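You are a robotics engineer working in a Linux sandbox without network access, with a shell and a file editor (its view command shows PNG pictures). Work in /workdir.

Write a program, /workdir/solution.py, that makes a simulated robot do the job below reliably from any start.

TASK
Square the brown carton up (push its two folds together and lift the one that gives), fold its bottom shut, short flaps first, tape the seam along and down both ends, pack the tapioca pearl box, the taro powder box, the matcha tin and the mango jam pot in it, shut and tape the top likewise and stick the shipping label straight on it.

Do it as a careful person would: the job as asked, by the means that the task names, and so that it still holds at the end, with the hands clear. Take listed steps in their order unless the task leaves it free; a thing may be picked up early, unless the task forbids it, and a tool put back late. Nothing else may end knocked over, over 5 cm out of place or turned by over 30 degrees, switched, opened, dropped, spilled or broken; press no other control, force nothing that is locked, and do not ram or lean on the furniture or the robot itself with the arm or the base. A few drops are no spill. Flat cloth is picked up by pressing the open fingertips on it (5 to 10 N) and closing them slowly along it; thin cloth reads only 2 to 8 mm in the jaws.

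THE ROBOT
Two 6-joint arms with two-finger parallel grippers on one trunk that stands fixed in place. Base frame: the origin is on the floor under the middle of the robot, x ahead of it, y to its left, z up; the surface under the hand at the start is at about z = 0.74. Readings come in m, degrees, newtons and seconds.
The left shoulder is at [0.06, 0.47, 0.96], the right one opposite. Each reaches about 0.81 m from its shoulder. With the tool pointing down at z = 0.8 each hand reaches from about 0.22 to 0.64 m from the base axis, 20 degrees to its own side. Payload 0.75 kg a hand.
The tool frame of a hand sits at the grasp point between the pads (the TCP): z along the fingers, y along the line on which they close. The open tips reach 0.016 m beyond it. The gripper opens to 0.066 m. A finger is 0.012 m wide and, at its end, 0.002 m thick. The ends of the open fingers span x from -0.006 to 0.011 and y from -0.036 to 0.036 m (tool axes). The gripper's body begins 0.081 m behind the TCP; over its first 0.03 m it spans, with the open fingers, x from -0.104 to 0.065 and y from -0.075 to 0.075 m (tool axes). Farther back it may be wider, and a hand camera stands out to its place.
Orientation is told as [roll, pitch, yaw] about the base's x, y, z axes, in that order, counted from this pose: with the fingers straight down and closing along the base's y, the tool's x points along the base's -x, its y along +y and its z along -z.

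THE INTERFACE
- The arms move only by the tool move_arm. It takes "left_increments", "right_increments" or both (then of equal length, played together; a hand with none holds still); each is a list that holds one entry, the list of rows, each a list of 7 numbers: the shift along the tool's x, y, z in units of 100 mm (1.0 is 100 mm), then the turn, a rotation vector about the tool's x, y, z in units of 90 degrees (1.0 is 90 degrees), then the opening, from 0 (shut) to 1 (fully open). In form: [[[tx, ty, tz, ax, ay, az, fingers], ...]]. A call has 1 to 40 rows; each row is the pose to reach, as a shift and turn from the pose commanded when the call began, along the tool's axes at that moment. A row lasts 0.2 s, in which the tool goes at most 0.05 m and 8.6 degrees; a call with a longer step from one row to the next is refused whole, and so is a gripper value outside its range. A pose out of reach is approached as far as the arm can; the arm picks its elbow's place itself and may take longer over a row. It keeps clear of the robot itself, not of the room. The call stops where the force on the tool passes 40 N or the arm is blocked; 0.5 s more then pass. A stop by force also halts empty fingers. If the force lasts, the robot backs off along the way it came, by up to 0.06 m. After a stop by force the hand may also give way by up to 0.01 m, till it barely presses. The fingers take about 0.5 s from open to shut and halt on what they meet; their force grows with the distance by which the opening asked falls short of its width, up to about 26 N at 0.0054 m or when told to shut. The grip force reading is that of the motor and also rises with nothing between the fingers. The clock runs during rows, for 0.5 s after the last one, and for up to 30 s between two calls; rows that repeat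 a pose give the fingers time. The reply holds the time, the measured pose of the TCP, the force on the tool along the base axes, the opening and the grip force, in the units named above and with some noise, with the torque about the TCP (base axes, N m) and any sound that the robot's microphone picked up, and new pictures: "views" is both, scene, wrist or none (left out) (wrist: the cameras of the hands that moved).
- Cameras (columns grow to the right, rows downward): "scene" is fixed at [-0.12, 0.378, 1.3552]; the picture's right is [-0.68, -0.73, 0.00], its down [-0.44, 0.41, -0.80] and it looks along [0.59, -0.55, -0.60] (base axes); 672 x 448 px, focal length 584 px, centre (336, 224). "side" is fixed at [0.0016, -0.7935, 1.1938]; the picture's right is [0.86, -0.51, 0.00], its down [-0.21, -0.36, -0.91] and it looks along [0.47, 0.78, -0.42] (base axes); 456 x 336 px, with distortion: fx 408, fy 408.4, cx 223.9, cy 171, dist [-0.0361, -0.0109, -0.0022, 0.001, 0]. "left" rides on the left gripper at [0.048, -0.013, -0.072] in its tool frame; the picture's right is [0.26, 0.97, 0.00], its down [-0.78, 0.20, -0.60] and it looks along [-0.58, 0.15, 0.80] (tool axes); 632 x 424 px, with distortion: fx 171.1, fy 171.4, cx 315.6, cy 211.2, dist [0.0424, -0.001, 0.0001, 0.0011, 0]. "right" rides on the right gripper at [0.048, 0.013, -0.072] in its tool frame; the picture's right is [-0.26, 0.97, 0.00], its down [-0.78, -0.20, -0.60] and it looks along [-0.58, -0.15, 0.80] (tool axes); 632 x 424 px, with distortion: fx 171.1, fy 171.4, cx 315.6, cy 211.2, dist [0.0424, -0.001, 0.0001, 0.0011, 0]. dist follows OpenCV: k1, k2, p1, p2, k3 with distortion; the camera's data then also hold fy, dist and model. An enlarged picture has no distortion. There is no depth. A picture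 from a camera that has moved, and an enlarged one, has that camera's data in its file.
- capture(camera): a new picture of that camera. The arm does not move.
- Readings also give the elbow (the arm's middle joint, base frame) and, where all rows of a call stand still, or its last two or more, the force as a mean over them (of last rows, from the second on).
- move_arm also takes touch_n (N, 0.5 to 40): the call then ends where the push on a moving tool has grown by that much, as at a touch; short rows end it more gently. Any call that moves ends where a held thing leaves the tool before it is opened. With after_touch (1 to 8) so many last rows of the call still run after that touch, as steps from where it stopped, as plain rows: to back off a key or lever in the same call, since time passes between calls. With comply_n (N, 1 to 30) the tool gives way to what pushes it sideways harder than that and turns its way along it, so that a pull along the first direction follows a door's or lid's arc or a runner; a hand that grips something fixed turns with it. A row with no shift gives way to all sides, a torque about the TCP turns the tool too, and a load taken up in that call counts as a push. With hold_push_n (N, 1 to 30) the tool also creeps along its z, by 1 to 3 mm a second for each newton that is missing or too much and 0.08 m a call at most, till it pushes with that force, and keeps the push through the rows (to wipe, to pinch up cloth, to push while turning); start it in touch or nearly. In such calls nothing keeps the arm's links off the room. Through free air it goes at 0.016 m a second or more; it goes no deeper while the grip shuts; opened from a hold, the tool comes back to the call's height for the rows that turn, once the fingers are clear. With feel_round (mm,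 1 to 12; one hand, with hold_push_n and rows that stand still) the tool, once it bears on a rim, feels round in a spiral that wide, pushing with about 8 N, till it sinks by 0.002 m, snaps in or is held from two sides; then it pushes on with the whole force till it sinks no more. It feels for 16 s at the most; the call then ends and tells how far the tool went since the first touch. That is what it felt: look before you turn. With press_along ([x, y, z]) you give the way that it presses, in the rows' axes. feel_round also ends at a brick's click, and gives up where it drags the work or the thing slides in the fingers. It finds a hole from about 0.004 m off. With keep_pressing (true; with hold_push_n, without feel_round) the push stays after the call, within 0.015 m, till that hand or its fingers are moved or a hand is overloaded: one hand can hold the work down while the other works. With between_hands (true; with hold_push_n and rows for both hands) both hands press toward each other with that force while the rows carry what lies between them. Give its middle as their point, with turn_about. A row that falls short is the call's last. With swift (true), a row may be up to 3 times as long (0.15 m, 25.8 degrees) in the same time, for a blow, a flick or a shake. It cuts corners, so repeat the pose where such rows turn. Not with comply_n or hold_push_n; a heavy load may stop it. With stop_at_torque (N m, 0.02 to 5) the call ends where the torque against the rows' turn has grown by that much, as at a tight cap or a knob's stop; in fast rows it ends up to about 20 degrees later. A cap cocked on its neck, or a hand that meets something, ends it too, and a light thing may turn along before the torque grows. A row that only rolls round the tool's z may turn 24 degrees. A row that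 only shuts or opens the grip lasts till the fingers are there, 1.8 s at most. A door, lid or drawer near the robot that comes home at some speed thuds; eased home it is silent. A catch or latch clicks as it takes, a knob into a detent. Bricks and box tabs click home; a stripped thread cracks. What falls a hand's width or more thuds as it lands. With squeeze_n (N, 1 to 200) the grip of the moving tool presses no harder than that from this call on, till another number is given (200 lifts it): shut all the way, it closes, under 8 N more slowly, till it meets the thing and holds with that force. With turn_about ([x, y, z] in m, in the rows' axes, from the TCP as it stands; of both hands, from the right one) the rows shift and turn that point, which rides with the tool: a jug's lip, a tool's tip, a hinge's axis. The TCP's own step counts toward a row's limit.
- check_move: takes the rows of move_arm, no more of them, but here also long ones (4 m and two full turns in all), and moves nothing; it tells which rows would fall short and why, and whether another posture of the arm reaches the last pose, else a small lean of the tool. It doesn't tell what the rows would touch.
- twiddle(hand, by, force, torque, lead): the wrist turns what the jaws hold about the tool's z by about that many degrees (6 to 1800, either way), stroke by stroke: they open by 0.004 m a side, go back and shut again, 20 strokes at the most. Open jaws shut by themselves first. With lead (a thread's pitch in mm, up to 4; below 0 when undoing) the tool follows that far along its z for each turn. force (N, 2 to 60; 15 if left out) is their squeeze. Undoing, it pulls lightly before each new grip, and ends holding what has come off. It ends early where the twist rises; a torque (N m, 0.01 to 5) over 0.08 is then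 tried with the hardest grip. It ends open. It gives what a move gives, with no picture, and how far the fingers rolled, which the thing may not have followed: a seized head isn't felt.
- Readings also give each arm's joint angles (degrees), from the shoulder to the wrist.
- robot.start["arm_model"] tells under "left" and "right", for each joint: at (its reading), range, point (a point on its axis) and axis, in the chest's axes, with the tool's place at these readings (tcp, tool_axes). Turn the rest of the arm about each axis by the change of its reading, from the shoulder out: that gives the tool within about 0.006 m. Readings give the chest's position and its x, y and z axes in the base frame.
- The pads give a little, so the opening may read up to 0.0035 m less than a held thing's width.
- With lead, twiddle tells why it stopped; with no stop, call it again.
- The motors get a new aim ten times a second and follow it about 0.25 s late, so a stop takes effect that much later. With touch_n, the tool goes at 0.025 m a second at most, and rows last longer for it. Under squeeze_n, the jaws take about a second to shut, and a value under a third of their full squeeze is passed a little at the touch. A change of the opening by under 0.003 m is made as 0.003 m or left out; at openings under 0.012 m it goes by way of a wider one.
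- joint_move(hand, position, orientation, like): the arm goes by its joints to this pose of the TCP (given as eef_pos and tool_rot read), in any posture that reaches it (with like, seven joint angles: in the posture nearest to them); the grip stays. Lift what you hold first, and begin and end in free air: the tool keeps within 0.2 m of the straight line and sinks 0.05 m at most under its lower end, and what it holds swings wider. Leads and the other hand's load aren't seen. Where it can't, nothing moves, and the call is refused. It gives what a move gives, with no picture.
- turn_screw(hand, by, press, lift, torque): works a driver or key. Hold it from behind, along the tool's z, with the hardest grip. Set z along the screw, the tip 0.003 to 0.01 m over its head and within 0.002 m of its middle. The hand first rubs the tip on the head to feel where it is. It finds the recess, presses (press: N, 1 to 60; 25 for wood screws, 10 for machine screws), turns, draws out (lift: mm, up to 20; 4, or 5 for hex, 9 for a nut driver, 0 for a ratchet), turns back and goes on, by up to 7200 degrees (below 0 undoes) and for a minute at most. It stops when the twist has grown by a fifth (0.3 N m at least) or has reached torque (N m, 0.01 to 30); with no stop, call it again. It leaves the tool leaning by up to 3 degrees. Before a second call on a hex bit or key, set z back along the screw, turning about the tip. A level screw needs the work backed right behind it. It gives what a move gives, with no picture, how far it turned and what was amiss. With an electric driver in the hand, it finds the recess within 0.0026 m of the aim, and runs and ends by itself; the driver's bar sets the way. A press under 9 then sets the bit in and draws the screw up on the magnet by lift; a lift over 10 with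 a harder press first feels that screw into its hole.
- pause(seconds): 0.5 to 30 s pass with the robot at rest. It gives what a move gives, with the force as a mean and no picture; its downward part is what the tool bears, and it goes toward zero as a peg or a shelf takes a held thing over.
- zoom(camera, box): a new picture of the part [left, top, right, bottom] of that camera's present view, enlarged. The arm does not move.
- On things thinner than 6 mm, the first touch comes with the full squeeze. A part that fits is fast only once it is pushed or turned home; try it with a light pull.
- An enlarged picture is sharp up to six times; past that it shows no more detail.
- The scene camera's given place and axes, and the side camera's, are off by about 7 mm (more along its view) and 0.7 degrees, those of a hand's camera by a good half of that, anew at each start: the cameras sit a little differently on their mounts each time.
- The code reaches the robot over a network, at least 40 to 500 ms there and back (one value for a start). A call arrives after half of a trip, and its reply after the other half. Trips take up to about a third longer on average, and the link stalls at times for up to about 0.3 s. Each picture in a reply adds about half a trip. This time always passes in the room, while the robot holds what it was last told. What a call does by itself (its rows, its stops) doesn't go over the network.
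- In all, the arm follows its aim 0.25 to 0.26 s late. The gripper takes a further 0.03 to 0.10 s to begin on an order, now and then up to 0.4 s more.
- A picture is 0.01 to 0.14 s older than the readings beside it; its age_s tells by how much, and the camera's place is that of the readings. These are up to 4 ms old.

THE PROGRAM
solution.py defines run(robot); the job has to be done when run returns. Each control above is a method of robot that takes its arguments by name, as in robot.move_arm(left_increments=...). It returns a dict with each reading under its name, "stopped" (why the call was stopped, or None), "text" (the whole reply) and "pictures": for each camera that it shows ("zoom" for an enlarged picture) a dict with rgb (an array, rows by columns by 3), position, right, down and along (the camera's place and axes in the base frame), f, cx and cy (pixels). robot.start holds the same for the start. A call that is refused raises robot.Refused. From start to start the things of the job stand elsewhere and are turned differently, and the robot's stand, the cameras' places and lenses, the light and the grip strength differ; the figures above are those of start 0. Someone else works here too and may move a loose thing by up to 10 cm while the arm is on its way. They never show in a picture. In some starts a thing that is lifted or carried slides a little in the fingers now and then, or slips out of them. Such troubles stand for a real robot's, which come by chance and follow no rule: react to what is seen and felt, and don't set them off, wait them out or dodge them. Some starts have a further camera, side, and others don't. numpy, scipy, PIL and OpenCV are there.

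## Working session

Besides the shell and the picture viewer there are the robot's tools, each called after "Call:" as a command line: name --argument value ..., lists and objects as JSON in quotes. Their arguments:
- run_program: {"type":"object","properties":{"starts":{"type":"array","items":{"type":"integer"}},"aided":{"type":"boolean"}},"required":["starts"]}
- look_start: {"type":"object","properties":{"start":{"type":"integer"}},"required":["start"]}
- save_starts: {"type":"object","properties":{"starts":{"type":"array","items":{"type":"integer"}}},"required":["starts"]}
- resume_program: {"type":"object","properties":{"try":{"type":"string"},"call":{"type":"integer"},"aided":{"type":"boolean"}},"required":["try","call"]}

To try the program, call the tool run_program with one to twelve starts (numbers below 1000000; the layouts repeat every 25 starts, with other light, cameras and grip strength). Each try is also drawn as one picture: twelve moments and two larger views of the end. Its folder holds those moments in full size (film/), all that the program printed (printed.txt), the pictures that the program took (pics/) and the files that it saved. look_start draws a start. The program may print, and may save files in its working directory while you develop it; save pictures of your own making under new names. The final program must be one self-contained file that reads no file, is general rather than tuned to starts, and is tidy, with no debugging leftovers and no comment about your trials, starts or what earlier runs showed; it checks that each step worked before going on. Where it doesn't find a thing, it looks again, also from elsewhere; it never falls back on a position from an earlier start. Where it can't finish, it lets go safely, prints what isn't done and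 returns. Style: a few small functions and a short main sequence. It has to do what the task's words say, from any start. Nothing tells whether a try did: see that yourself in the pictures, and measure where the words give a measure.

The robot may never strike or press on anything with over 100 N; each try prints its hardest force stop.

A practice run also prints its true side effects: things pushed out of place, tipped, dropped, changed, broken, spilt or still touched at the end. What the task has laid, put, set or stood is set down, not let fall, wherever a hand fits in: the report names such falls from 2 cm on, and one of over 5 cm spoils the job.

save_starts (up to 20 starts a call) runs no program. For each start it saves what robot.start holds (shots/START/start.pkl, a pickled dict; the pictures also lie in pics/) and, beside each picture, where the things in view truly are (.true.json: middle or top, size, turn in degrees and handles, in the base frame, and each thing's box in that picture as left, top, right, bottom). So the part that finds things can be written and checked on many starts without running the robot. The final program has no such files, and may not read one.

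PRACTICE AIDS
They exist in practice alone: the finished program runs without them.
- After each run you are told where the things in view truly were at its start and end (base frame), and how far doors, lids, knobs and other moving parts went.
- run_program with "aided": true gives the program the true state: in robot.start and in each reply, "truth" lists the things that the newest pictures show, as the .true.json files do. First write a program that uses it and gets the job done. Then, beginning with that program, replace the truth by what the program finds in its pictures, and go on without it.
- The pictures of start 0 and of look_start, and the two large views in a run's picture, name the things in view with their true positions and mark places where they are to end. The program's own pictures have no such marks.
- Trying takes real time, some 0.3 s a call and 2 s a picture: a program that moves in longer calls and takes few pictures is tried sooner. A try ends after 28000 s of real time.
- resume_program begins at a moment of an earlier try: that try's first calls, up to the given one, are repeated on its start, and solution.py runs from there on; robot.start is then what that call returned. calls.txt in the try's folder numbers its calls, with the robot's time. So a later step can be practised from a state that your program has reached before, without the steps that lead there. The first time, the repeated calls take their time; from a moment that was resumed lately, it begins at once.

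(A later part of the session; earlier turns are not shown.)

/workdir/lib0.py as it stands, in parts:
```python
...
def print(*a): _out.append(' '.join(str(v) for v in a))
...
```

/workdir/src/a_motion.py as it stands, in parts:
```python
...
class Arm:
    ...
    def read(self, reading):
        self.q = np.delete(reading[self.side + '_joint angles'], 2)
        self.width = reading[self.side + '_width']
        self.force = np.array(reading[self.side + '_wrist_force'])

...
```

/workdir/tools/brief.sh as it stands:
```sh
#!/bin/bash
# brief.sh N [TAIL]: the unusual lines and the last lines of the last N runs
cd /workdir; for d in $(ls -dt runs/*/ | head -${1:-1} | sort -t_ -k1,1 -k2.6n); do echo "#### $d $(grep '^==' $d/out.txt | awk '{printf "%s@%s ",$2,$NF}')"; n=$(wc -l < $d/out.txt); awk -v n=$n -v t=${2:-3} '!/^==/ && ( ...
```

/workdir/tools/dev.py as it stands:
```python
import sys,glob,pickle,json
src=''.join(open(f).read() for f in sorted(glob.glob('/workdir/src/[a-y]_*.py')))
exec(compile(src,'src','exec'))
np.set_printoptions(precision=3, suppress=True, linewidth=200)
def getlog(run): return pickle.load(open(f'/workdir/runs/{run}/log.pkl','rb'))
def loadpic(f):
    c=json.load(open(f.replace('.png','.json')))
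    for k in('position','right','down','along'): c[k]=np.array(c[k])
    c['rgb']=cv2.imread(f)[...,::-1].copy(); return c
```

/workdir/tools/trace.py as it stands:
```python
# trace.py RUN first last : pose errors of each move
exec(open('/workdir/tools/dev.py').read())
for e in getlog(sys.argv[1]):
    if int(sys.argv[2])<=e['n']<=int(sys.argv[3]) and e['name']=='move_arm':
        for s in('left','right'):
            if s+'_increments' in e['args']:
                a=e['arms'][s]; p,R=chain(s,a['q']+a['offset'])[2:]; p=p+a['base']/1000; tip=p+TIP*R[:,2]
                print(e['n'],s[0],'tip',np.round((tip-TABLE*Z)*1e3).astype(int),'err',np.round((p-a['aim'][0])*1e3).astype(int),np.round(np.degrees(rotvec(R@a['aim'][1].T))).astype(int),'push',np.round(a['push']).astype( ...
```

Call:
run_program --starts '[0,1,5,8,17,18,20,14]' --aided true

```text
start 0: the program ran to its end; ended at 525 s after 236 calls; force stops 1, the hardest at 40 N; side effects: none; picture: runs/090_start0/film.png
truly, at the start (base frame, m): brown carton middle [0.405, -0.149, 0.742], turned -87.0 degrees; tapioca pearl box middle [0.348, 0.185, 0.76], turned 176.0 degrees; brown carton inside top [0.361, -0.152, 0.828], turned -87.0 degrees; taro powder box middle [0.477, 0.175, 0.758], turned 81.0 degrees; matcha tin middle [0.469, 0.061, 0.76], turned -174.0 degrees; mango jam pot middle [0.37, 0.072, 0.76], turned -117.0 degrees; shipping label middle [0.625, 0.129, 0.815], turned -71.0 degrees; brown carton left wall middle [0.403, -0.114, 0.749], turned to 2.0 degrees (shut 90.0, open 0.0); brown carton front bottom flap middle [0.312, -0.155, 0.742], turned to 0.0 degrees (shut 90.0, open 0.0); brown carton left bottom flap middle [0.313, -0.119, 0.749], turned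 to 0.0 degrees (shut 90.0, open 0.0); brown carton back wall middle [0.415, -0.319, 0.752], turned to 178.0 degrees (shut 90.0, open 0.0); brown carton back bottom flap middle [0.322, -0.324, 0.752], turned to 0.0 degrees (shut 90.0, open 0.0); brown carton left top flap middle [0.493, -0.109, 0.749], turned to 0.0 degrees (shut 90.0, open 0.0); brown carton front top flap middle [0.499, -0.144, 0.742], turned to 0.0 degrees (shut 90.0, open 0.0); brown carton right wall middle [0.417, -0.354, 0.745], turned to 2.0 degrees (shut 90.0, open 0.0); brown carton right bottom flap middle [0.327, -0.359, 0.745], turned to -0.0 degrees (shut 90.0, open 0.0)
truly, at the end (base frame, m): brown carton middle [0.463, -0.205, 0.742], turned -106.0 degrees; tapioca pearl box middle [0.348, 0.185, 0.76], turned 176.0 degrees; brown carton inside top [0.42, -0.193, 0.828], turned -106.0 degrees; taro powder box middle [0.477, 0.175, 0.758], turned 81.0 degrees; matcha tin middle [0.469, 0.061, 0.76], turned -174.0 degrees; mango jam pot middle [0.37, 0.072, 0.76], turned -117.0 degrees; shipping label middle [0.625, 0.129, 0.815], turned -71.0 degrees; brown carton back wall middle [0.418, -0.368, 0.752], turned to 178.0 degrees (shut 90.0, open 0.0); brown carton back bottom flap middle [0.327, -0.343, 0.751], turned to 0.3 degrees (shut 90.0, open 0.0); brown carton right wall middle [0.408, -0.402, 0.745], turned to 2.0 degrees (shut 90.0, open 0.0); brown carton right bottom flap middle [0.321, -0.378, 0.745], turned to 0.1 degrees (shut 90.0, open 0.0); brown carton back top flap middle [0.508, -0.394, 0.751], turned to 0.4 degrees (shut 90.0, open 0.0); brown carton front bottom flap middle [0.373, -0.18, 0.742], turned to 0.1 degrees (shut 90.0, open 0.0); brown carton right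 top flap middle [0.495, -0.427, 0.745], turned to -0.0 degrees (shut 90.0, open 0.0); brown carton left wall middle [0.473, -0.171, 0.749], turned to 2.0 degrees (shut 90.0, open 0.0); brown carton left bottom flap middle [0.386, -0.147, 0.748], turned to 0.2 degrees (shut 90.0, open 0.0)
truly, parts that move: brown carton left wall turns from 90 (shut) to 0 (open) degrees: 2 at the start, 2 to 4.3 on the way, 2 at the end; brown carton front bottom flap turns from 90 (shut) to 0 (open) degrees: 0 at the start, -0.1 to 0.2 on the way, 0.1 at the end; brown carton left bottom flap turns from 90 (shut) to 0 (open) degrees: 0 at the start, 0 to 0.3 on the way, 0.2 at the end; brown carton back wall turns from 90 (shut) to 0 (open) degrees: 178 at the start, 175.7 to 178 on the way, 178 at the end; brown carton back bottom flap turns from 90 (shut) to 0 (open) degrees: 0 at the start, 0 to 0.4 on the way, 0.3 at the end; brown carton left top flap turns from 90 (shut) to 0 (open) degrees: 0 at the start, 0 to 0.4 on the way, 0.3 at the end; brown carton front top flap turns from 90 (shut) to 0 (open) degrees: 0 at the start, 0 to 0 on the way, -0 at the end; brown carton right wall turns from 90 (shut) to 0 (open) degrees: 2 at the start, 2 to 4.3 on the way, 2 at the end

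start 1: the program ran to its end; ended at 657 s after 281 calls; force stops 0; side effects: none; picture: runs/090_start1/film.png
truly, at the start (base frame, m): brown carton middle [0.435, -0.125, 0.742], turned -62.0 degrees; tapioca pearl box middle [0.321, 0.245, 0.76], turned -9.0 degrees; brown carton inside top [0.395, -0.146, 0.828], turned -62.0 degrees; taro powder box middle [0.352, 0.101, 0.758], turned 67.0 degrees; matcha tin middle [0.465, 0.144, 0.76], turned 144.0 degrees; mango jam pot middle [0.601, 0.278, 0.76], turned 63.0 degrees; shipping label middle [0.59, 0.153, 0.815], turned -123.0 degrees; label feeder middle [0.611, 0.139, 0.777], turned -123.0 degrees; brown carton left bottom flap middle [0.339, -0.136, 0.749], turned to 0.0 degrees (shut 90.0, open 0.0); brown carton front bottom flap middle [0.352, -0.169, 0.742], turned to 0.0 degrees (shut 90.0, open 0.0); brown carton left wall middle [0.418, -0.094, 0.749], turned to 2.0 degrees (shut 90.0, open 0.0); brown carton left top flap middle [0.498, -0.051, 0.749], turned to 0.0 degrees (shut 90.0, open 0.0); brown carton front top flap middle [0.518, -0.08, 0.742], turned to 0.0 degrees (shut 90.0, open 0.0); brown carton back bottom flap middle [0.432, -0.319, 0.752], turned to 0.0 degrees (shut 90.0, open 0.0); brown carton back wall middle [0.515, -0.274, 0.752], turned to 178.0 degrees (shut 90.0, open 0.0); brown carton right bottom flap middle [0.452, -0.348, 0.745], turned to -0.0 degrees (shut 90.0, open 0.0)
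truly, at the end (base frame, m): brown carton middle [0.351, -0.094, 0.876], turned 172.0 degrees; tapioca pearl box middle [0.321, 0.245, 0.76], turned -9.0 degrees; brown carton inside top [0.34, -0.18, 0.921], turned 172.0 degrees; taro powder box middle [0.352, 0.101, 0.758], turned 67.0 degrees; matcha tin middle [0.465, 0.144, 0.76], turned 144.0 degrees; mango jam pot middle [0.601, 0.278, 0.76], turned 63.0 degrees; shipping label middle [0.59, 0.153, 0.815], turned -123.0 degrees; brown carton back bottom flap middle [0.326, -0.266, 0.97], turned to -0.2 degrees (shut 90.0, open 0.0); brown carton back wall middle [0.326, -0.266, 0.876], turned to 90.8 degrees (shut 90.0, open 0.0); brown carton left bottom flap middle [0.417, -0.19, 0.928], turned to 84.1 degrees (shut 90.0, open 0.0); brown carton right bottom flap middle [0.26, -0.17, 0.927], turned to 84.8 degrees (shut 90.0, open 0.0); brown carton left wall middle [0.459, -0.196, 0.876], turned to 89.2 degrees (shut 90.0, open 0.0); brown carton front bottom flap middle [0.351, -0.095, 0.97], turned to 1.5 degrees (shut 90.0, open 0.0); brown carton back top flap middle [0.326, -0.265, 0.783], turned to 0.7 degrees (shut 90.0, open 0.0); brown carton right wall middle [0.218, -0.164, 0.876], turned to 89.2 degrees (shut 90.0, open 0.0); brown carton left top flap middle [0.459, -0.196, 0.787], turned to 0.0 degrees (shut 90.0, open 0.0)
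truly, parts that move: brown carton left bottom flap turns from 90 (shut) to 0 (open) degrees: 0 at the start, -0.7 to 138.7 on the way, 84.1 at the end; brown carton front bottom flap turns from 90 (shut) to 0 (open) degrees: 0 at the start, -4.3 to 4.9 on the way, 1.5 at the end; brown carton left wall turns from 90 (shut) to 0 (open) degrees: 2 at the start, 2 to 135 on the way, 89.2 at the end; brown carton left top flap turns from 90 (shut) to 0 (open) degrees: 0 at the start, 0 to 0 on the way, 0 at the end; brown carton front top flap turns from 90 (shut) to 0 (open) degrees: 0 at the start, -3.9 to 0.7 on the way, 0.3 at the end; brown carton back bottom flap turns from 90 (shut) to 0 (open) degrees: 0 at the start, -4.7 to 0.8 on the way, -0.2 at the end; brown carton back wall turns from 90 (shut) to 0 (open) degrees: 178 at the start, 45 to 178 on the way, 90.8 at the end; brown carton right bottom flap turns from 90 (shut) to 0 (open) degrees: -0 at the start, -4.9 to 139.6 on the way, 84.8 at the end

start 5: the program ran to its end; ended at 457 s after 210 calls; force stops 0; side effects: none; picture: runs/090_start5/film.png
truly, at the start (base frame, m): brown carton middle [0.414, -0.086, 0.742], turned -77.0 degrees; tapioca pearl box middle [0.298, 0.167, 0.76], turned -92.0 degrees; brown carton inside top [0.371, -0.096, 0.828], turned -77.0 degrees; taro powder box middle [0.33, 0.341, 0.758], turned 78.0 degrees; matcha tin middle [0.393, 0.105, 0.76], turned 157.0 degrees; mango jam pot middle [0.487, 0.375, 0.76], turned 149.0 degrees; shipping label middle [0.547, 0.207, 0.815], turned -83.0 degrees; brown carton left bottom flap middle [0.318, -0.072, 0.749], turned to 0.0 degrees (shut 90.0, open 0.0); brown carton front bottom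 flap middle [0.323, -0.107, 0.742], turned to 0.0 degrees (shut 90.0, open 0.0); brown carton left wall middle [0.406, -0.052, 0.749], turned to 2.0 degrees (shut 90.0, open 0.0); label feeder middle [0.573, 0.21, 0.777], turned -83.0 degrees; brown carton back bottom flap middle [0.361, -0.273, 0.752], turned to 0.0 degrees (shut 90.0, open 0.0); brown carton left top flap middle [0.494, -0.031, 0.749], turned to 0.0 degrees (shut 90.0, open 0.0); brown carton front top flap middle [0.505, -0.065, 0.742], turned to 0.0 degrees (shut 90.0, open 0.0); brown carton back wall middle [0.452, -0.251, 0.752], turned to 178.0 degrees (shut 90.0, open 0.0); brown carton right bottom flap middle [0.372, -0.306, 0.745], turned to -0.0 degrees (shut 90.0, open 0.0)
truly, at the end (base frame, m): brown carton middle [0.458, -0.162, 0.742], turned -88.0 degrees; tapioca pearl box middle [0.298, 0.167, 0.76], turned -92.0 degrees; brown carton inside top [0.414, -0.163, 0.828], turned -88.0 degrees; taro powder box middle [0.33, 0.341, 0.758], turned 78.0 degrees; matcha tin middle [0.393, 0.105, 0.76], turned 157.0 degrees; mango jam pot middle [0.487, 0.375, 0.76], turned 149.0 degrees; shipping label middle [0.547, 0.207, 0.815], turned -83.0 degrees; brown carton left bottom flap middle [0.367, -0.13, 0.749], turned to 0.0 degrees (shut 90.0, open 0.0); brown carton front bottom flap middle [0.365, -0.165, 0.742], turned to 0.1 degrees (shut 90.0, open 0.0); brown carton left wall middle [0.457, -0.127, 0.749], turned to 2.0 degrees (shut 90.0, open 0.0); brown carton back bottom flap middle [0.37, -0.335, 0.752], turned to 0.0 degrees (shut 90.0, open 0.0); brown carton back wall middle [0.464, -0.332, 0.752], turned to 178.0 degrees (shut 90.0, open 0.0); brown carton right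 wall middle [0.465, -0.367, 0.745], turned to 2.0 degrees (shut 90.0, open 0.0); brown carton left top flap middle [0.547, -0.124, 0.749], turned to 0.0 degrees (shut 90.0, open 0.0); brown carton right bottom flap middle [0.375, -0.37, 0.745], turned to 0.1 degrees (shut 90.0, open 0.0); brown carton front top flap middle [0.552, -0.159, 0.742], turned to 0.0 degrees (shut 90.0, open 0.0)
truly, parts that move: brown carton left bottom flap turns from 90 (shut) to 0 (open) degrees: 0 at the start, 0 to 0 on the way, 0 at the end; brown carton front bottom flap turns from 90 (shut) to 0 (open) degrees: 0 at the start, 0 to 0.1 on the way, 0.1 at the end; brown carton left wall turns from 90 (shut) to 0 (open) degrees: 2 at the start, 2 to 2 on the way, 2 at the end; brown carton back bottom flap turns from 90 (shut) to 0 (open) degrees: 0 at the start, 0 to 0 on the way, 0 at the end; brown carton left top flap turns from 90 (shut) to 0 (open) degrees: 0 at the start, 0 to 0 on the way, 0 at the end; brown carton front top flap turns from 90 (shut) to 0 (open) degrees: 0 at the start, 0 to 0 on the way, 0 at the end; brown carton back wall turns from 90 (shut) to 0 (open) degrees: 178 at the start, 178 to 178 on the way, 178 at the end; brown carton right bottom flap turns from 90 (shut) to 0 (open) degrees: -0 at the start, -0 to 0.1 on the way, 0.1 at the end

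start 8: the program ran to its end; ended at 484 s after 214 calls; force stops 0; side effects: none; picture: runs/090_start8/film.png
truly, at the start (base frame, m): brown carton middle [0.518, -0.234, 0.742], turned -94.0 degrees; tapioca pearl box middle [0.445, 0.026, 0.76], turned 144.0 degrees; brown carton inside top [0.474, -0.231, 0.828], turned -94.0 degrees; taro powder box middle [0.309, 0.053, 0.758], turned -179.0 degrees; matcha tin middle [0.618, -0.057, 0.76], turned -35.0 degrees; mango jam pot middle [0.396, 0.203, 0.76], turned -12.0 degrees; shipping label middle [0.601, 0.072, 0.815], turned -69.0 degrees; brown carton left bottom flap middle [0.431, -0.193, 0.749], turned to 0.0 degrees (shut 90.0, open 0.0); brown carton front bottom flap middle [0.425, -0.227, 0.742], turned to 0.0 degrees (shut 90.0, open 0.0); label feeder middle [0.625, 0.082, 0.777], turned -69.0 degrees; brown carton back bottom flap middle [0.412, -0.397, 0.752], turned to 0.0 degrees (shut 90.0, open 0.0); brown carton left wall middle [0.521, -0.199, 0.749], turned to 2.0 degrees (shut 90.0, open 0.0); brown carton back wall middle [0.505, -0.404, 0.752], turned to 178.0 degrees (shut 90.0, open 0.0); brown carton left top flap middle [0.611, -0.206, 0.749], turned to 0.0 degrees (shut 90.0, open 0.0); brown carton front top flap middle [0.612, -0.242, 0.742], turned to 0.0 degrees (shut 90.0, open 0.0); brown carton back top flap middle [0.599, -0.411, 0.752], turned to 0.0 degrees (shut 90.0, open 0.0)
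truly, at the end (base frame, m): brown carton middle [0.463, -0.208, 0.742], turned -108.0 degrees; tapioca pearl box middle [0.3, 0.185, 0.76], turned -90.0 degrees; brown carton inside top [0.42, -0.194, 0.828], turned -108.0 degrees; taro powder box middle [0.309, 0.053, 0.758], turned -179.0 degrees; matcha tin middle [0.618, -0.057, 0.76], turned -35.0 degrees; mango jam pot middle [0.396, 0.203, 0.76], turned -12.0 degrees; shipping label middle [0.601, 0.072, 0.815], turned -69.0 degrees; brown carton back wall middle [0.41, -0.369, 0.752], turned to 178.0 degrees (shut 90.0, open 0.0); brown carton back bottom flap middle [0.321, -0.34, 0.752], turned to 0.0 degrees (shut 90.0, open 0.0); brown carton back top flap middle [0.499, -0.398, 0.752], turned to 0.0 degrees (shut 90.0, open 0.0); brown carton front bottom flap middle [0.374, -0.179, 0.742], turned to 0.1 degrees (shut 90.0, open 0.0); brown carton left wall middle [0.474, -0.174, 0.749], turned to 2.0 degrees (shut 90.0, open 0.0); brown carton left bottom flap middle [0.388, -0.147, 0.749], turned to 0.0 degrees (shut 90.0, open 0.0); brown carton front top flap middle [0.552, -0.237, 0.742], turned to 0.0 degrees (shut 90.0, open 0.0); brown carton left top flap middle [0.559, -0.202, 0.749], turned to 0.0 degrees (shut 90.0, open 0.0); red tape gun middle [0.458, -0.628, 0.769], turned 0.0 degrees
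truly, parts that move: brown carton left bottom flap turns from 90 (shut) to 0 (open) degrees: 0 at the start, 0 to 0 on the way, 0 at the end; brown carton front bottom flap turns from 90 (shut) to 0 (open) degrees: 0 at the start, 0 to 0.1 on the way, 0.1 at the end; brown carton back bottom flap turns from 90 (shut) to 0 (open) degrees: 0 at the start, 0 to 0 on the way, 0 at the end; brown carton left wall turns from 90 (shut) to 0 (open) degrees: 2 at the start, 2 to 2 on the way, 2 at the end; brown carton back wall turns from 90 (shut) to 0 (open) degrees: 178 at the start, 178 to 178 on the way, 178 at the end; brown carton left top flap turns from 90 (shut) to 0 (open) degrees: 0 at the start, 0 to 0 on the way, 0 at the end; brown carton front top flap turns from 90 (shut) to 0 (open) degrees: 0 at the start, 0 to 0 on the way, 0 at the end; brown carton back top flap turns from 90 (shut) to 0 (open) degrees: 0 at the start, 0 to 0 on the way, 0 at the end

start 17: the program ran to its end; ended at 1090 s after 454 calls; force stops 0; side effects: none; picture: runs/090_start17/film.png
truly, at the start (base frame, m): brown carton middle [0.505, -0.151, 0.742], turned -87.0 degrees; tapioca pearl box middle [0.399, 0.216, 0.76], turned 129.0 degrees; brown carton inside top [0.46, -0.153, 0.828], turned -87.0 degrees; taro powder box middle [0.538, 0.078, 0.758], turned 83.0 degrees; matcha tin middle [0.621, 0.297, 0.76], turned 153.0 degrees; mango jam pot middle [0.359, 0.091, 0.76], turned -119.0 degrees; shipping label middle [0.651, 0.131, 0.815], turned -66.0 degrees; brown carton left bottom flap middle [0.413, -0.121, 0.749], turned to 0.0 degrees (shut 90.0, open 0.0); brown carton front bottom flap middle [0.411, -0.156, 0.742], turned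 to 0.0 degrees (shut 90.0, open 0.0); brown carton left wall middle [0.503, -0.116, 0.749], turned to 2.0 degrees (shut 90.0, open 0.0); water globe middle [0.41, 0.84, 0.789], turned -90.0 degrees; brown carton back bottom flap middle [0.419, -0.326, 0.752], turned to 0.0 degrees (shut 90.0, open 0.0); brown carton back wall middle [0.513, -0.321, 0.752], turned to 178.0 degrees (shut 90.0, open 0.0); brown carton left top flap middle [0.593, -0.112, 0.749], turned to 0.0 degrees (shut 90.0, open 0.0); brown carton front top flap middle [0.598, -0.147, 0.742], turned to 0.0 degrees (shut 90.0, open 0.0); coffee cylinder middle [0.39, 0.955, 0.787], turned -90.0 degrees
truly, at the end (base frame, m): brown carton middle [0.346, -0.097, 0.876], turned 174.0 degrees; tapioca pearl box middle [0.399, 0.216, 0.76], turned 129.0 degrees; brown carton inside top [0.337, -0.184, 0.921], turned 174.0 degrees; taro powder box middle [0.538, 0.078, 0.758], turned 83.0 degrees; matcha tin middle [0.621, 0.297, 0.76], turned 153.0 degrees; mango jam pot middle [0.359, 0.091, 0.76], turned -119.0 degrees; shipping label middle [0.651, 0.131, 0.815], turned -66.0 degrees; brown carton front bottom flap middle [0.346, -0.098, 0.97], turned to 1.5 degrees (shut 90.0, open 0.0); brown carton right bottom flap middle [0.256, -0.176, 0.929], turned to 82.7 degrees (shut 90.0, open 0.0); brown carton left bottom flap middle [0.413, -0.19, 0.927], turned to 85.0 degrees (shut 90.0, open 0.0); brown carton back bottom flap middle [0.323, -0.27, 0.97], turned to -0.4 degrees (shut 90.0, open 0.0); brown carton back wall middle [0.323, -0.27, 0.876], turned to 91.7 degrees (shut 90.0, open 0.0); brown carton right wall middle [0.213, -0.171, 0.876], turned to 88.3 degrees (shut 90.0, open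 0.0); brown carton left wall middle [0.456, -0.196, 0.876], turned to 88.3 degrees (shut 90.0, open 0.0); brown carton front top flap middle [0.346, -0.098, 0.783], turned to 0.7 degrees (shut 90.0, open 0.0); brown carton back top flap middle [0.323, -0.27, 0.783], turned to 0.0 degrees (shut 90.0, open 0.0)
truly, parts that move: brown carton left bottom flap turns from 90 (shut) to 0 (open) degrees: 0 at the start, -0.8 to 140.1 on the way, 85 at the end; brown carton front bottom flap turns from 90 (shut) to 0 (open) degrees: 0 at the start, -4.9 to 6.5 on the way, 1.5 at the end; brown carton left wall turns from 90 (shut) to 0 (open) degrees: 2 at the start, 2 to 135 on the way, 88.3 at the end; brown carton back bottom flap turns from 90 (shut) to 0 (open) degrees: 0 at the start, -4.7 to 1.2 on the way, -0.4 at the end; brown carton back wall turns from 90 (shut) to 0 (open) degrees: 178 at the start, 45 to 178 on the way, 91.7 at the end; brown carton left top flap turns from 90 (shut) to 0 (open) degrees: 0 at the start, 0 to 0.1 on the way, 0.1 at the end; brown carton front top flap turns from 90 (shut) to 0 (open) degrees: 0 at the start, -2.6 to 0.7 on the way, 0.7 at the end; brown carton back top flap turns from 90 (shut) to 0 (open) degrees: 0 at the start, -0.8 to 1.5 on the way, 0 at the end

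start 18: the program ran to its end; ended at 713 s after 305 calls; force stops 0; side effects: none; picture: runs/090_start18/film.png
truly, at the start (base frame, m): brown carton middle [0.483, -0.193, 0.742], turned -65.0 degrees; tapioca pearl box middle [0.314, 0.137, 0.76], turned 133.0 degrees; brown carton inside top [0.442, -0.212, 0.828], turned -65.0 degrees; taro powder box middle [0.342, 0.005, 0.758], turned -86.0 degrees; matcha tin middle [0.445, 0.007, 0.76], turned 104.0 degrees; mango jam pot middle [0.442, 0.173, 0.76], turned -87.0 degrees; shipping label middle [0.602, 0.049, 0.815], turned -74.0 degrees; brown carton left bottom flap middle [0.386, -0.199, 0.749], turned to 0.0 degrees (shut 90.0, open 0.0); brown carton front bottom flap middle [0.397, -0.232, 0.742], turned to 0.0 degrees (shut 90.0, open 0.0); brown carton left wall middle [0.468, -0.161, 0.749], turned to 2.0 degrees (shut 90.0, open 0.0); brown carton back bottom flap middle [0.468, -0.387, 0.752], turned to 0.0 degrees (shut 90.0, open 0.0); label feeder middle [0.627, 0.057, 0.777], turned -74.0 degrees; brown carton left top flap middle [0.55, -0.124, 0.749], turned to 0.0 degrees (shut 90.0, open 0.0); brown carton back wall middle [0.553, -0.348, 0.752], turned to 178.0 degrees (shut 90.0, open 0.0); brown carton front top flap middle [0.568, -0.154, 0.742], turned to 0.0 degrees (shut 90.0, open 0.0); brown carton back top flap middle [0.639, -0.309, 0.752], turned to 0.0 degrees (shut 90.0, open 0.0)
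truly, at the end (base frame, m): brown carton middle [0.35, -0.093, 0.876], turned 172.0 degrees; tapioca pearl box middle [0.314, 0.137, 0.76], turned 133.0 degrees; brown carton inside top [0.338, -0.179, 0.921], turned 172.0 degrees; taro powder box middle [0.377, 0.342, 0.758], turned 90.0 degrees; matcha tin middle [0.296, 0.26, 0.761], turned 21.0 degrees; mango jam pot middle [0.442, 0.173, 0.76], turned -87.0 degrees; shipping label middle [0.602, 0.049, 0.815], turned -74.0 degrees; brown carton back bottom flap middle [0.325, -0.265, 0.97], turned to -0.2 degrees (shut 90.0, open 0.0); brown carton back wall middle [0.325, -0.265, 0.876], turned to 90.6 degrees (shut 90.0, open 0.0); brown carton left bottom flap middle [0.416, -0.189, 0.927], turned to 85.1 degrees (shut 90.0, open 0.0); brown carton right bottom flap middle [0.259, -0.168, 0.929], turned to 82.7 degrees (shut 90.0, open 0.0); brown carton left wall middle [0.458, -0.195, 0.876], turned to 89.4 degrees (shut 90.0, open 0.0); brown carton front bottom flap middle [0.35, -0.094, 0.97], turned to 1.5 degrees (shut 90.0, open 0.0); brown carton back top flap middle [0.325, -0.264, 0.783], turned to 0.3 degrees (shut 90.0, open 0.0); brown carton right wall middle [0.217, -0.162, 0.876], turned to 89.4 degrees (shut 90.0, open 0.0); brown carton left top flap middle [0.458, -0.195, 0.787], turned to 0.0 degrees (shut 90.0, open 0.0)
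truly, parts that move: brown carton left bottom flap turns from 90 (shut) to 0 (open) degrees: 0 at the start, -0.7 to 140.3 on the way, 85.1 at the end; brown carton front bottom flap turns from 90 (shut) to 0 (open) degrees: 0 at the start, -5.1 to 5.4 on the way, 1.5 at the end; brown carton left wall turns from 90 (shut) to 0 (open) degrees: 2 at the start, 2 to 135 on the way, 89.4 at the end; brown carton back bottom flap turns from 90 (shut) to 0 (open) degrees: 0 at the start, -4.7 to 2.1 on the way, -0.2 at the end; brown carton left top flap turns from 90 (shut) to 0 (open) degrees: 0 at the start, 0 to 0 on the way, 0 at the end; brown carton back wall turns from 90 (shut) to 0 (open) degrees: 178 at the start, 45 to 178 on the way, 90.6 at the end; brown carton front top flap turns from 90 (shut) to 0 (open) degrees: 0 at the start, -4.2 to 0.9 on the way, 0.8 at the end; brown carton back top flap turns from 90 (shut) to 0 (open) degrees: 0 at the start, -0.5 to 1.1 on the way, 0.3 at the end

start 20: the program ran to its end; ended at 683 s after 301 calls; force stops 0; side effects: none; picture: runs/090_start20/film.png
truly, at the start (base frame, m): brown carton middle [0.423, -0.142, 0.742], turned -60.0 degrees; tapioca pearl box middle [0.3, 0.129, 0.76], turned -70.0 degrees; brown carton inside top [0.384, -0.165, 0.828], turned -60.0 degrees; taro powder box middle [0.418, 0.182, 0.758], turned 100.0 degrees; matcha tin middle [0.534, 0.153, 0.76], turned 130.0 degrees; mango jam pot middle [0.514, 0.299, 0.76], turned -112.0 degrees; shipping label middle [0.656, 0.104, 0.815], turned -80.0 degrees; water globe middle [0.36, 0.84, 0.789], turned -90.0 degrees; brown carton left bottom flap middle [0.327, -0.157, 0.749], turned to 0.0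 degrees (shut 90.0, open 0.0); brown carton front bottom flap middle [0.342, -0.19, 0.742], turned to 0.0 degrees (shut 90.0, open 0.0); brown carton left wall middle [0.405, -0.112, 0.749], turned to 2.0 degrees (shut 90.0, open 0.0); coffee cylinder middle [0.34, 0.955, 0.787], turned -90.0 degrees; globe lid middle [0.49, 0.85, 0.748], turned -90.0 degrees; brown carton left top flap middle [0.483, -0.066, 0.749], turned to 0.0 degrees (shut 90.0, open 0.0); brown carton front top flap middle [0.504, -0.095, 0.742], turned to 0.0 degrees (shut 90.0, open 0.0); steel filter middle [0.445, 0.955, 0.771], turned -90.0 degrees
truly, at the end (base frame, m): brown carton middle [0.359, -0.093, 0.876], turned 170.0 degrees; tapioca pearl box middle [0.3, 0.129, 0.76], turned -70.0 degrees; brown carton inside top [0.344, -0.179, 0.921], turned 170.0 degrees; taro powder box middle [0.418, 0.182, 0.758], turned 100.0 degrees; matcha tin middle [0.534, 0.153, 0.76], turned 130.0 degrees; mango jam pot middle [0.514, 0.299, 0.76], turned -112.0 degrees; shipping label middle [0.656, 0.104, 0.815], turned -80.0 degrees; brown carton front bottom flap middle [0.359, -0.094, 0.97], turned to 1.5 degrees (shut 90.0, open 0.0); brown carton left bottom flap middle [0.42, -0.191, 0.928], turned to 84.0 degrees (shut 90.0, open 0.0); brown carton right bottom flap middle [0.264, -0.165, 0.928], turned to 83.4 degrees (shut 90.0, open 0.0); brown carton back bottom flap middle [0.324, -0.263, 0.97], turned to 0.1 degrees (shut 90.0, open 0.0); brown carton back wall middle [0.324, -0.263, 0.876], turned to 91.7 degrees (shut 90.0, open 0.0); brown carton left wall middle [0.462, -0.2, 0.876], turned to 88.3 degrees (shut 90.0, open 0.0); brown carton right wall middle [0.222, -0.157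, 0.876], turned to 88.3 degrees (shut 90.0, open 0.0); brown carton front top flap middle [0.359, -0.094, 0.783], turned to 0.9 degrees (shut 90.0, open 0.0); brown carton back top flap middle [0.324, -0.263, 0.783], turned to 0.5 degrees (shut 90.0, open 0.0)
truly, parts that move: brown carton left bottom flap turns from 90 (shut) to 0 (open) degrees: 0 at the start, -0.7 to 138.8 on the way, 84 at the end; brown carton front bottom flap turns from 90 (shut) to 0 (open) degrees: 0 at the start, -4.4 to 5.2 on the way, 1.5 at the end; brown carton left wall turns from 90 (shut) to 0 (open) degrees: 2 at the start, 2 to 135 on the way, 88.3 at the end; brown carton left top flap turns from 90 (shut) to 0 (open) degrees: 0 at the start, 0 to 0 on the way, 0 at the end; brown carton front top flap turns from 90 (shut) to 0 (open) degrees: 0 at the start, -3.3 to 0.9 on the way, 0.9 at the end; brown carton back bottom flap turns from 90 (shut) to 0 (open) degrees: 0 at the start, -3.6 to 1.5 on the way, 0.1 at the end; brown carton back wall turns from 90 (shut) to 0 (open) degrees: 178 at the start, 45 to 178 on the way, 91.7 at the end; brown carton back top flap turns from 90 (shut) to 0 (open) degrees: 0 at the start, 0 to 1.4 on the way, 0.5 at the end

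start 14: the program ran to its end; ended at 674 s after 258 calls; force stops 0; side effects: none; picture: runs/090_start14/film.png
truly, at the start (base frame, m): brown carton middle [0.34, -0.072, 0.742], turned -79.0 degrees; tapioca pearl box middle [0.343, 0.202, 0.76], turned -176.0 degrees; brown carton inside top [0.296, -0.08, 0.828], turned -79.0 degrees; taro powder box middle [0.416, 0.121, 0.758], turned 164.0 degrees; matcha tin middle [0.392, 0.293, 0.76], turned 3.0 degrees; mango jam pot middle [0.489, 0.29, 0.76], turned -67.0 degrees; shipping label middle [0.548, 0.142, 0.815], turned -93.0 degrees; brown carton left wall middle [0.333, -0.037, 0.749], turned to 2.0 degrees (shut 90.0, open 0.0); brown carton left top flap middle [0.421, -0.02, 0.749], turned to 0.0 degrees (shut 90.0, open 0.0); brown carton left bottom flap middle [0.245, -0.054, 0.749], turned to 0.0 degrees (shut 90.0, open 0.0); brown carton front top flap middle [0.432, -0.054, 0.742], turned to 0.0 degrees (shut 90.0, open 0.0); brown carton front bottom flap middle [0.247, -0.089, 0.742], turned to 0.0 degrees (shut 90.0, open 0.0); brown carton back wall middle [0.371, -0.238, 0.752], turned to 178.0 degrees (shut 90.0, open 0.0); brown carton back top flap middle [0.464, -0.221, 0.752], turned to 0.0 degrees (shut 90.0, open 0.0); brown carton back bottom flap middle [0.279, -0.256, 0.752], turned to 0.0 degrees (shut 90.0, open 0.0); label feeder middle [0.574, 0.141, 0.777], turned -93.0 degrees
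truly, at the end (base frame, m): tapioca pearl box middle [0.343, 0.202, 0.76], turned -176.0 degrees; brown carton inside top [0.296, -0.08, 0.828], turned -79.0 degrees; taro powder box middle [0.416, 0.121, 0.758], turned 164.0 degrees; matcha tin middle [0.392, 0.293, 0.76], turned 3.0 degrees; mango jam pot middle [0.489, 0.29, 0.76], turned -67.0 degrees; shipping label middle [0.548, 0.142, 0.815], turned -93.0 degrees; red tape gun middle [0.431, -0.436, 0.769], turned 33.0 degrees; brown carton right bottom flap middle [0.29, -0.29, 0.745], turned to -0.0 degrees (shut 90.0, open 0.0); brown carton right wall middle [0.378, -0.273, 0.745], turned to 2.0 degrees (shut 90.0, open 0.0); brown carton back bottom flap middle [0.279, -0.256, 0.752], turned to 0.0 degrees (shut 90.0, open 0.0); brown carton back wall middle [0.371, -0.238, 0.752], turned to 178.0 degrees (shut 90.0, open 0.0); label feeder middle [0.574, 0.141, 0.777], turned -93.0 degrees; brown carton back top flap middle [0.464, -0.221, 0.752], turned to 0.0 degrees (shut 90.0, open 0.0)
truly, parts that move: brown carton left wall turns from 90 (shut) to 0 (open) degrees: 2 at the start, 2 to 2 on the way, 2 at the end; brown carton left top flap turns from 90 (shut) to 0 (open) degrees: 0 at the start, 0 to 0 on the way, 0 at the end; brown carton left bottom flap turns from 90 (shut) to 0 (open) degrees: 0 at the start, 0 to 0 on the way, 0 at the end; brown carton front top flap turns from 90 (shut) to 0 (open) degrees: 0 at the start, 0 to 0 on the way, 0 at the end; brown carton front bottom flap turns from 90 (shut) to 0 (open) degrees: 0 at the start, 0 to 0 on the way, 0 at the end; brown carton back wall turns from 90 (shut) to 0 (open) degrees: 178 at the start, 178 to 178 on the way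, 178 at the end; brown carton back top flap turns from 90 (shut) to 0 (open) degrees: 0 at the start, 0 to 0 on the way, 0 at the end; brown carton back bottom flap turns from 90 (shut) to 0 (open) degrees: 0 at the start, 0 to 0 on the way, 0 at the end
```

```bash
cd /workdir; tools/brief.sh 8 2
```

```text
#### runs/090_start0/ 0@0 1@41 2@51 
[80] STOP stopped in row 2 (left hand): the force on the tool passed its limit at 40 N (the readings are from after the  < steps attempt open_carton push_folds move
[80] RETRY an arm was stopped
[161] RETRY the carton does not open
[229] TEXT left hand out of reach, approached as far as the arm can: row 20 (row 20: the arm would meet the robot's body; short by 0.004 m and 0.0 degrees)
[230] TEXT left hand out of reach, approached as far as the arm can: row 1 (row 1: the arm would meet the robot's body; short by 0.02 m and 2.0 degrees)
[230] RETRY a pose is out of reach
FAIL Failed('a pose is out of reach') attempt:1510 > open_carton:1535 > push_folds:939 > pin_flat:931 > bear_down:886 > move:341 > judge:353
#### runs/090_start1/ 0@0 1@47 2@57 3@101 4@115 5@148 6@176 
[188] RETRY a long flap is jammed
[243] RETRY a long flap is jammed
[275] RETRY a pose is out of reach
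FAIL Failed('a pose is out of reach') attempt:1510 > fold_long:1575 > centre:1565 > slide:1027 > take_flaps:995 > travel:316 > route:173
#### runs/090_start5/ 0@0 1@41 2@51 
[73] TEXT left hand out of reach, approached as far as the arm can: row 9 (row 9: the arm would meet the robot's body; short by 0.008 m and 0.0 degrees)
[74] TEXT left hand out of reach, approached as far as the arm can: row 2 (row 2: the arm would meet the robot's body; short by 0.004 m and 0.0 degrees)
[75] TEXT left hand out of reach, approached as far as the arm can: row 1 (row 1: the arm would meet the robot's body; short by 0.018 m and 2.0 degrees)
[75] RETRY a pose is out of reach
[76] TEXT left hand out of reach, approached as far as the arm can: row 1 (row 1: the arm would meet the robot's body; short by 0.012 m and 1.0 degrees)
[77] TEXT left hand out of reach, approached as far as the arm can: row 1 (row 1: the arm would meet the robot's body; short by 0.014 m and 0.0 degrees)
[78] TEXT left hand out of reach, approached as far as the arm can: row 1 (row 1: the arm would meet the robot's body; short by 0.014 m and 0.0 degrees)
[143] TEXT left hand out of reach, approached as far as the arm can: row 9 (row 9: the arm would meet the robot's body; short by 0.006 m and 0.0 degrees)
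[144] TEXT left hand out of reach, approached as far as the arm can: row 2 (row 2: the arm would meet the robot's body; short by 0.003 m and 0.0 degrees)
[145] TEXT left hand out of reach, approached as far as the arm can: row 1 (row 1: the arm would meet the robot's body; short by 0.018 m and 2.0 degrees)
[145] RETRY a pose is out of reach
[146] TEXT left hand out of reach, approached as far as the arm can: row 1 (row 1: the arm would meet the robot's body; short by 0.006 m and 0.0 degrees)
[147] TEXT left hand out of reach, approached as far as the arm can: row 1 (row 1: the arm would meet the robot's body; short by 0.015 m and 0.0 degrees)
[148] TEXT left hand out of reach, approached as far as the arm can: row 1 (row 1: the arm would meet the robot's body; short by 0.015 m and 0.0 degrees)
[202] TEXT left hand out of reach, approached as far as the arm can: row 9 (row 9: the arm would meet the robot's body; short by 0.005 m and 0.0 degrees)
[203] TEXT left hand out of reach, approached as far as the arm can: row 2 (row 2: the arm would meet the robot's body; short by 0.004 m and 0.0 degrees)
[204] TEXT left hand out of reach, approached as far as the arm can: row 1 (row 1: the arm would meet the robot's body; short by 0.018 m and 2.0 degrees)
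[204] RETRY a pose is out of reach
[205] TEXT left hand out of reach, approached as far as the arm can: row 1 (row 1: the arm would meet the robot's body; short by 0.006 m and 0.0 degrees)
[206] TEXT left hand out of reach, approached as far as the arm can: row 1 (row 1: the arm would meet the robot's body; short by 0.012 m and 0.0 degrees)
[207] TEXT left hand out of reach, approached as far as the arm can: row 1 (row 1: the arm would meet the robot's body; short by 0.01 m and 0.0 degrees)
FAIL Failed('a pose is out of reach') attempt:1510 > open_carton:1535 > push_folds:939 > pin_flat:931 > bear_down:886 > move:341 > judge:353
#### runs/090_start8/ 0@0 1@41 2@66 
[88] TEXT left hand out of reach, approached as far as the arm can: row 9 (row 9: the arm would meet the robot's body; short by 0.006 m and 0.0 degrees)
[89] TEXT left hand out of reach, approached as far as the arm can: row 2 (row 2: the arm would meet the robot's body; short by 0.003 m and 0.0 degrees)
[90] TEXT left hand out of reach, approached as far as the arm can: row 1 (row 1: the arm would meet the robot's body; short by 0.019 m and 2.0 degrees)
[90] RETRY a pose is out of reach
[148] TEXT left hand out of reach, approached as far as the arm can: row 2 (row 2: the arm would meet the robot's body; short by 0.003 m and 0.0 degrees)
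[149] TEXT left hand out of reach, approached as far as the arm can: row 1 (row 1: the arm would meet the robot's body; short by 0.019 m and 2.0 degrees)
[149] RETRY a pose is out of reach
[207] TEXT left hand out of reach, approached as far as the arm can: row 2 (row 2: the arm would meet the robot's body; short by 0.003 m and 0.0 degrees)
[208] TEXT left hand out of reach, approached as far as the arm can: row 1 (row 1: the arm would meet the robot's body; short by 0.02 m and 2.0 degrees)
[208] RETRY a pose is out of reach
FAIL Failed('a pose is out of reach') attempt:1510 > open_carton:1535 > push_folds:939 > pin_flat:931 > bear_down:886 > move:341 > judge:353
#### runs/090_start14/ 0@0 
[80] RETRY the mango jam pot is not to be seen
[166] RETRY the mango jam pot is not to be seen
[252] RETRY the mango jam pot is not to be seen
FAIL Failed('the mango jam pot is not to be seen') attempt:1510 > survey:822 > locate:762 > find:1660 > find:754
#### runs/090_start17/ 0@0 1@41 2@51 3@233 4@247 5@283 6@317 
[86] RETRY the carton does not open
[155] RETRY the fingertips are not on the lowest flap
[329] RETRY a long flap is jammed
[387] RETRY a long flap is jammed
[448] RETRY a long flap is jammed
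FAIL Failed('a long flap is jammed') attempt:1510 > fold_long:1575 > fold_long_flaps:1148
#### runs/090_start18/ 0@0 1@41 2@81 3@125 4@139 5@172 6@200 
[212] RETRY a long flap is jammed
[267] RETRY a long flap is jammed
[299] RETRY a pose is out of reach
FAIL Failed('a pose is out of reach') attempt:1510 > fold_long:1575 > centre:1565 > slide:1027 > take_flaps:995 > travel:316 > route:173
#### runs/090_start20/ 0@0 1@44 2@54 3@98 4@112 5@145 6@173 
[185] RETRY a long flap is jammed
[240] RETRY a long flap is jammed
[295] RETRY a long flap is jammed
FAIL Failed('a long flap is jammed') attempt:1510 > fold_long:1575 > fold_long_flaps:1148
```

```bash
cd /workdir; sed -n '/== 5/,/RETRY/p' runs/090_start1/out.txt; python3 tools/trace.py 090_start1 183 188; python3 - <<'E'
exec(open('/workdir/tools/dev.py').read())
for run,a,b in(('090_start1',182,189),('090_start20',179,186),('090_start18',206,213)):
  for e in getlog(run):
    if a<=e['n']<=b:
        T={t['name'].replace('brown carton ',''):t for t in e['reply'].get('truth') or []}
        print(e['n'],e['name'][:4],T.get('brown carton',{}).get('centre'),T.get('brown carton',{}).get('yaw'),*(f"{k[:5]}={t['now']}" for k,t in T.items() if 'bottom' in k))
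E
```

```text
== 5 fold_short at call 148
[154] carton 347 -157 -35 90 sh 0.93 e -2 0 -1  
== 6 fold_long at call 176
[182] carton 345 -158 -35 89 sh 0.93 e -1 2 0 lbf=84 rbf=85 
[188] RETRY a long flap is jammed
183 l tip [376 -11 225] err [ 1  0 -1] [0 0 0] push [0 0 0] F [-3  4  0] w 65.9
184 r tip [ 344 -161  292] err [ 0 -2 -4] [-1  0  0] push [0 0 0] F [-2 -3 -1] w 33.1
185 r tip [ 345 -160  196] err [ 0 -1 -3] [-1  0  0] push [0 0 0] F [1 0 1] w 33.1
186 r tip [ 345 -160  194] err [ 0 -1 -5] [-1  0  0] push [0 0 0] F [0 0 3] w 65.9
187 l tip [363 -31 223] err [ 3  1 -2] [0 0 0] push [0 0 0] F [-4  5  1] w 65.9
187 r tip [ 345 -159  168] err [ 0  0 -2] [0 0 0] push [0 0 0] F [0 0 4] w 65.9
188 l tip [324 -58 222] err [-26 -13  -2] [ 0  1 -2] push [-4 -6 -2] F [-4  7  0] w 65.9
188 r tip [ 347 -157  167] err [ 2  2 -3] [ 0 -1  0] push [4 6 0] F [-1 -4  2] w 65.5
182 capt [0.397, -0.089, 0.876] 146.0 back =0.6 left =84.0 right=84.7 front=-1.3
183 move [0.397, -0.089, 0.876] 146.0 front=-1.3 right=84.7 left =84.0 back =0.6
184 move [0.397, -0.089, 0.876] 146.0 front=-1.3 back =0.6 left =84.0 right=84.7
185 move [0.397, -0.089, 0.876] 146.0 right=84.7 left =84.0 back =0.6 front=-1.3
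186 move [0.397, -0.089, 0.876] 146.0 right=84.7 left =84.0 back =0.6 front=-1.3
187 move [0.397, -0.088, 0.876] 146.0 front=0.3 right=97.7 left =97.5 back =0.6
188 move [0.363, -0.09, 0.876] 167.0 front=4.9 left =97.3 right=97.4 back =0.6
189 move [0.363, -0.09, 0.876] 168.0 front=1.4 left =97.2 right=97.4 back =0.6
179 capt [0.403, -0.09, 0.876] 146.0 back =0.6 left =84.1 right=83.4 front=-1.3
180 move [0.403, -0.09, 0.876] 146.0 front=-1.3 right=83.4 left =84.1 back =0.6
181 move [0.403, -0.09, 0.876] 146.0 front=-1.3 back =0.6 right=83.4 left =84.1
182 move [0.403, -0.09, 0.876] 146.0 right=83.4 left =84.1 back =0.6 front=-1.3
183 move [0.403, -0.09, 0.876] 146.0 right=83.4 left =84.1 back =0.6 front=-1.3
184 move [0.403, -0.09, 0.876] 146.0 front=0.9 right=98.4 left =97.3 back =0.6
185 move [0.369, -0.093, 0.876] 168.0 front=5.2 left =97.9 right=98.4 back =0.6
186 move [0.369, -0.093, 0.876] 168.0 front=1.6 left =97.8 right=98.4 back =0.6
206 capt [0.399, -0.085, 0.876] 145.0 back =0.4 left =85.1 right=82.6 front=-1.3
207 move [0.399, -0.085, 0.876] 145.0 front=-1.3 right=82.6 left =85.1 back =0.4
208 move [0.399, -0.085, 0.876] 145.0 front=-1.3 back =0.4 right=82.6 left =85.1
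209 move [0.399, -0.085, 0.876] 145.0 right=82.6 left =85.1 back =0.4 front=-1.3
210 move [0.398, -0.085, 0.876] 145.0 right=82.8 left =85.1 back =0.4 front=-1.3
211 move [0.399, -0.084, 0.876] 145.0 front=0.9 right=99.9 left =98.8 back =0.4
212 move [0.363, -0.087, 0.876] 168.0 front=5.2 left =98.7 right=98.9 back =0.4
213 move [0.363, -0.087, 0.876] 168.0 front=1.5 left =98.6 right=98.9 back =0.4
```

```bash
cd /workdir; grep -h -E ' in \[|agrees' runs/090_start{0,1,5,8,17,18,20}/out.txt | cut -c1-70 | paste -sd' ' | fold -w 200; for s in 0 1 5 8 17 18 20; do grep -m3 carton runs/090_start$s/out.txt | tail -1; done; python3 tools/trace.py 090_start0 72 80;  python3 tools/trace.py 090_start17 72 84; python3 - <<'E'
exec(open('/workdir/tools/dev.py').read())
for s in(0,1,5,8,17,18,20):
    e=getlog(f'090_start{s}')[60]; a=e['arms']['left']; print(s,a['base'].round(1),a['offset'].round(1))
E
```

```text
[74] in [ 0.7 -9.1  6. ] 4.7 [149] in [ -4.5 -34.8   4. ] -28.9 [161] agrees [ 483.1 -181.2  -14.4   18.9    0.    -4.4   -1.6    0.   [229] in [ -8.7 -25.    7.7] -32.3 [80] in [ 6.5 -2.8  4.6] 4.4 [
92] agrees [ 467.4 -200.6  -13.9   30.6    2.2    1.7    0.1   -0.5   [74] in [-5.6 -1.3 15.8] -3.9 [144] in [-6.2 -1.3 15.3] -4.4 [203] in [-3.9 -1.8 16.8] -4.7 [89] in [-5.4 -1.5 12.9] -0.9 [148] in
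 [-3.9 -3.1 13.4] -0.7 [207] in [-4.5 -3.1 12.4] -0.2 [74] in [ 7.1 -4.   6. ] 2.4 [86] agrees [ 467.2 -182.2  -21.6   21.3    0.1   -0.3    1.3    0.    [154] in [  8.5 -10.2   9.3] -2.4 [212] in [10
.  -2.8  5.4] 2.7 [224] agrees [ 468.5 -211.9  -21.6   30.3    3.1    0.3    1.6    0.1  [104] in [ 6.8 -4.3  4.3] 1.5 [116] agrees [ 463.8 -209.2  -16.2   31.3    2.6    0.3    2.8    1.1  [77] in [ 
8.2 -3.1  4.6] 0.5 [89] agrees [ 466.6 -212.5  -16.1   30.8    0.     1.8    1.4    0.   
[68] carton 459 -192 -14 sh 0.98 e -4 2 1  
[74] carton 458 -195 -12 sh 0.98 e -2 -1 0  
[68] carton 454 -166 2 sh 0.97 e -5 -4 0  
[83] carton 459 -209 -18 sh 0.97 e -3 -1 0  
[68] carton 457 -200 -18 sh 0.90 e 4 2 0  
[98] carton 456 -201 -15 sh 0.98 e -2 -2 -1  
[71] carton 458 -205 -15 sh 0.99 e -5 -4 -1  
72 r tip [ 400 -302   13] err [0 0 2] [0 0 0] push [  0   0 -14] F [-2 -3 29] w 65.8
73 l tip [ 336 -114    7] err [ 0  1 -1] [0 0 0] push [0 0 0] F [-3  5  4] w 0.0
74 l tip [ 338 -125    6] err [-12  -6   1] [ 0  0 -1] push [0 0 0] F [-6 11  7] w 0.0
75 l tip [ 338 -125    3] err [-12  -6  -2] [ 0  0 -1] push [  0   0 -18] F [-6  5 19] w 0.0
76 r tip [ 401 -301   62] err [0 0 1] [0 0 0] push [0 0 0] F [ 0  0 -3] w 65.8
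77 r tip [ 375 -460   85] err [-1  0 -1] [0 0 0] push [0 0 0] F [ 3 -3 -3] w 65.8
78 r tip [ 373 -460   25] err [-3  0 -2] [0 0 0] push [0 0 0] F [-7  0 12] w 64.7
79 r tip [ 378 -443   25] err [-2 -3 -1] [ 0  1 -1] push [1 3 0] F [-2 -7  6] w 65.5
80 r tip [ 378 -435   32] err [-4 -1 -8] [0 1 0] push [1 2 2] F [-2  1  0] w 65.8
72 r tip [ 391 -307   11] err [-1 -2  0] [0 0 0] push [  0   0 -14] F [ 0 -1 25] w 65.9
73 l tip [ 337 -116   10] err [-1 -1  2] [0 0 0] push [0 0 0] F [-1  5  2] w 0.0
74 l tip [ 348 -122    6] err [-5 -3  4] [0 0 0] push [0 0 0] F [-7 13  8] w 0.0
75 l tip [ 349 -121    3] err [-4 -2  1] [0 0 0] push [  0   0 -18] F [-4  8 20] w 0.0
76 r tip [ 393 -305   58] err [ 1  0 -3] [0 0 0] push [0 0 0] F [-2 -1 -3] w 65.9
77 r tip [ 357 -462   86] err [-1  0  0] [0 0 0] push [0 0 0] F [ 3 -1 -3] w 65.9
78 r tip [ 355 -463   24] err [-3  0 -3] [0 1 0] push [0 0 0] F [-2  1  2] w 65.9
79 r tip [ 362 -447   23] err [-2 -5 -3] [ 0  1 -1] push [1 3 0] F [-1 -9  6] w 65.9
80 r tip [ 367 -443   39] err [ 0 -6 -1] [0 0 0] push [1 2 2] F [ 3 -7 -6] w 65.9
81 r tip [ 368 -435   70] err [-1 -6  1] [ 0 -1  0] push [1 2 2] F [ 4 -7 -5] w 65.9
82 r tip [ 368 -413   97] err [-4  5  0] [0 1 1] push [1 2 2] F [-1  1 -4] w 65.9
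0 [-1.2  1.   0. ] [ 0.1 -0.1 -0.1 -1.   1.9  0.2]
1 [-2.1  0.7  1.4] [ 0.6  0.1  0.3 -0.7 -1.3 -0.2]
5 [ 2.2 -0.6  0.2] [-0.4 -0.3  0.1  1.9  1.2  0.5]
8 [1.1 3.5 3.6] [-1.3  0.1  0.1  4.2  0.8 -0.3]
17 [-3.7  1.7  0. ] [ 0.8  0.2 -0.  -2.9 -2.   2.1]
18 [-0.5  0.4  0.6] [ 0.7  0.1 -0.2 -1.4 -0.3 -1.6]
20 [-0.8  0.5  1.9] [ 0.6  0.2  0.2 -0.3 -1.2 -1.8]
```

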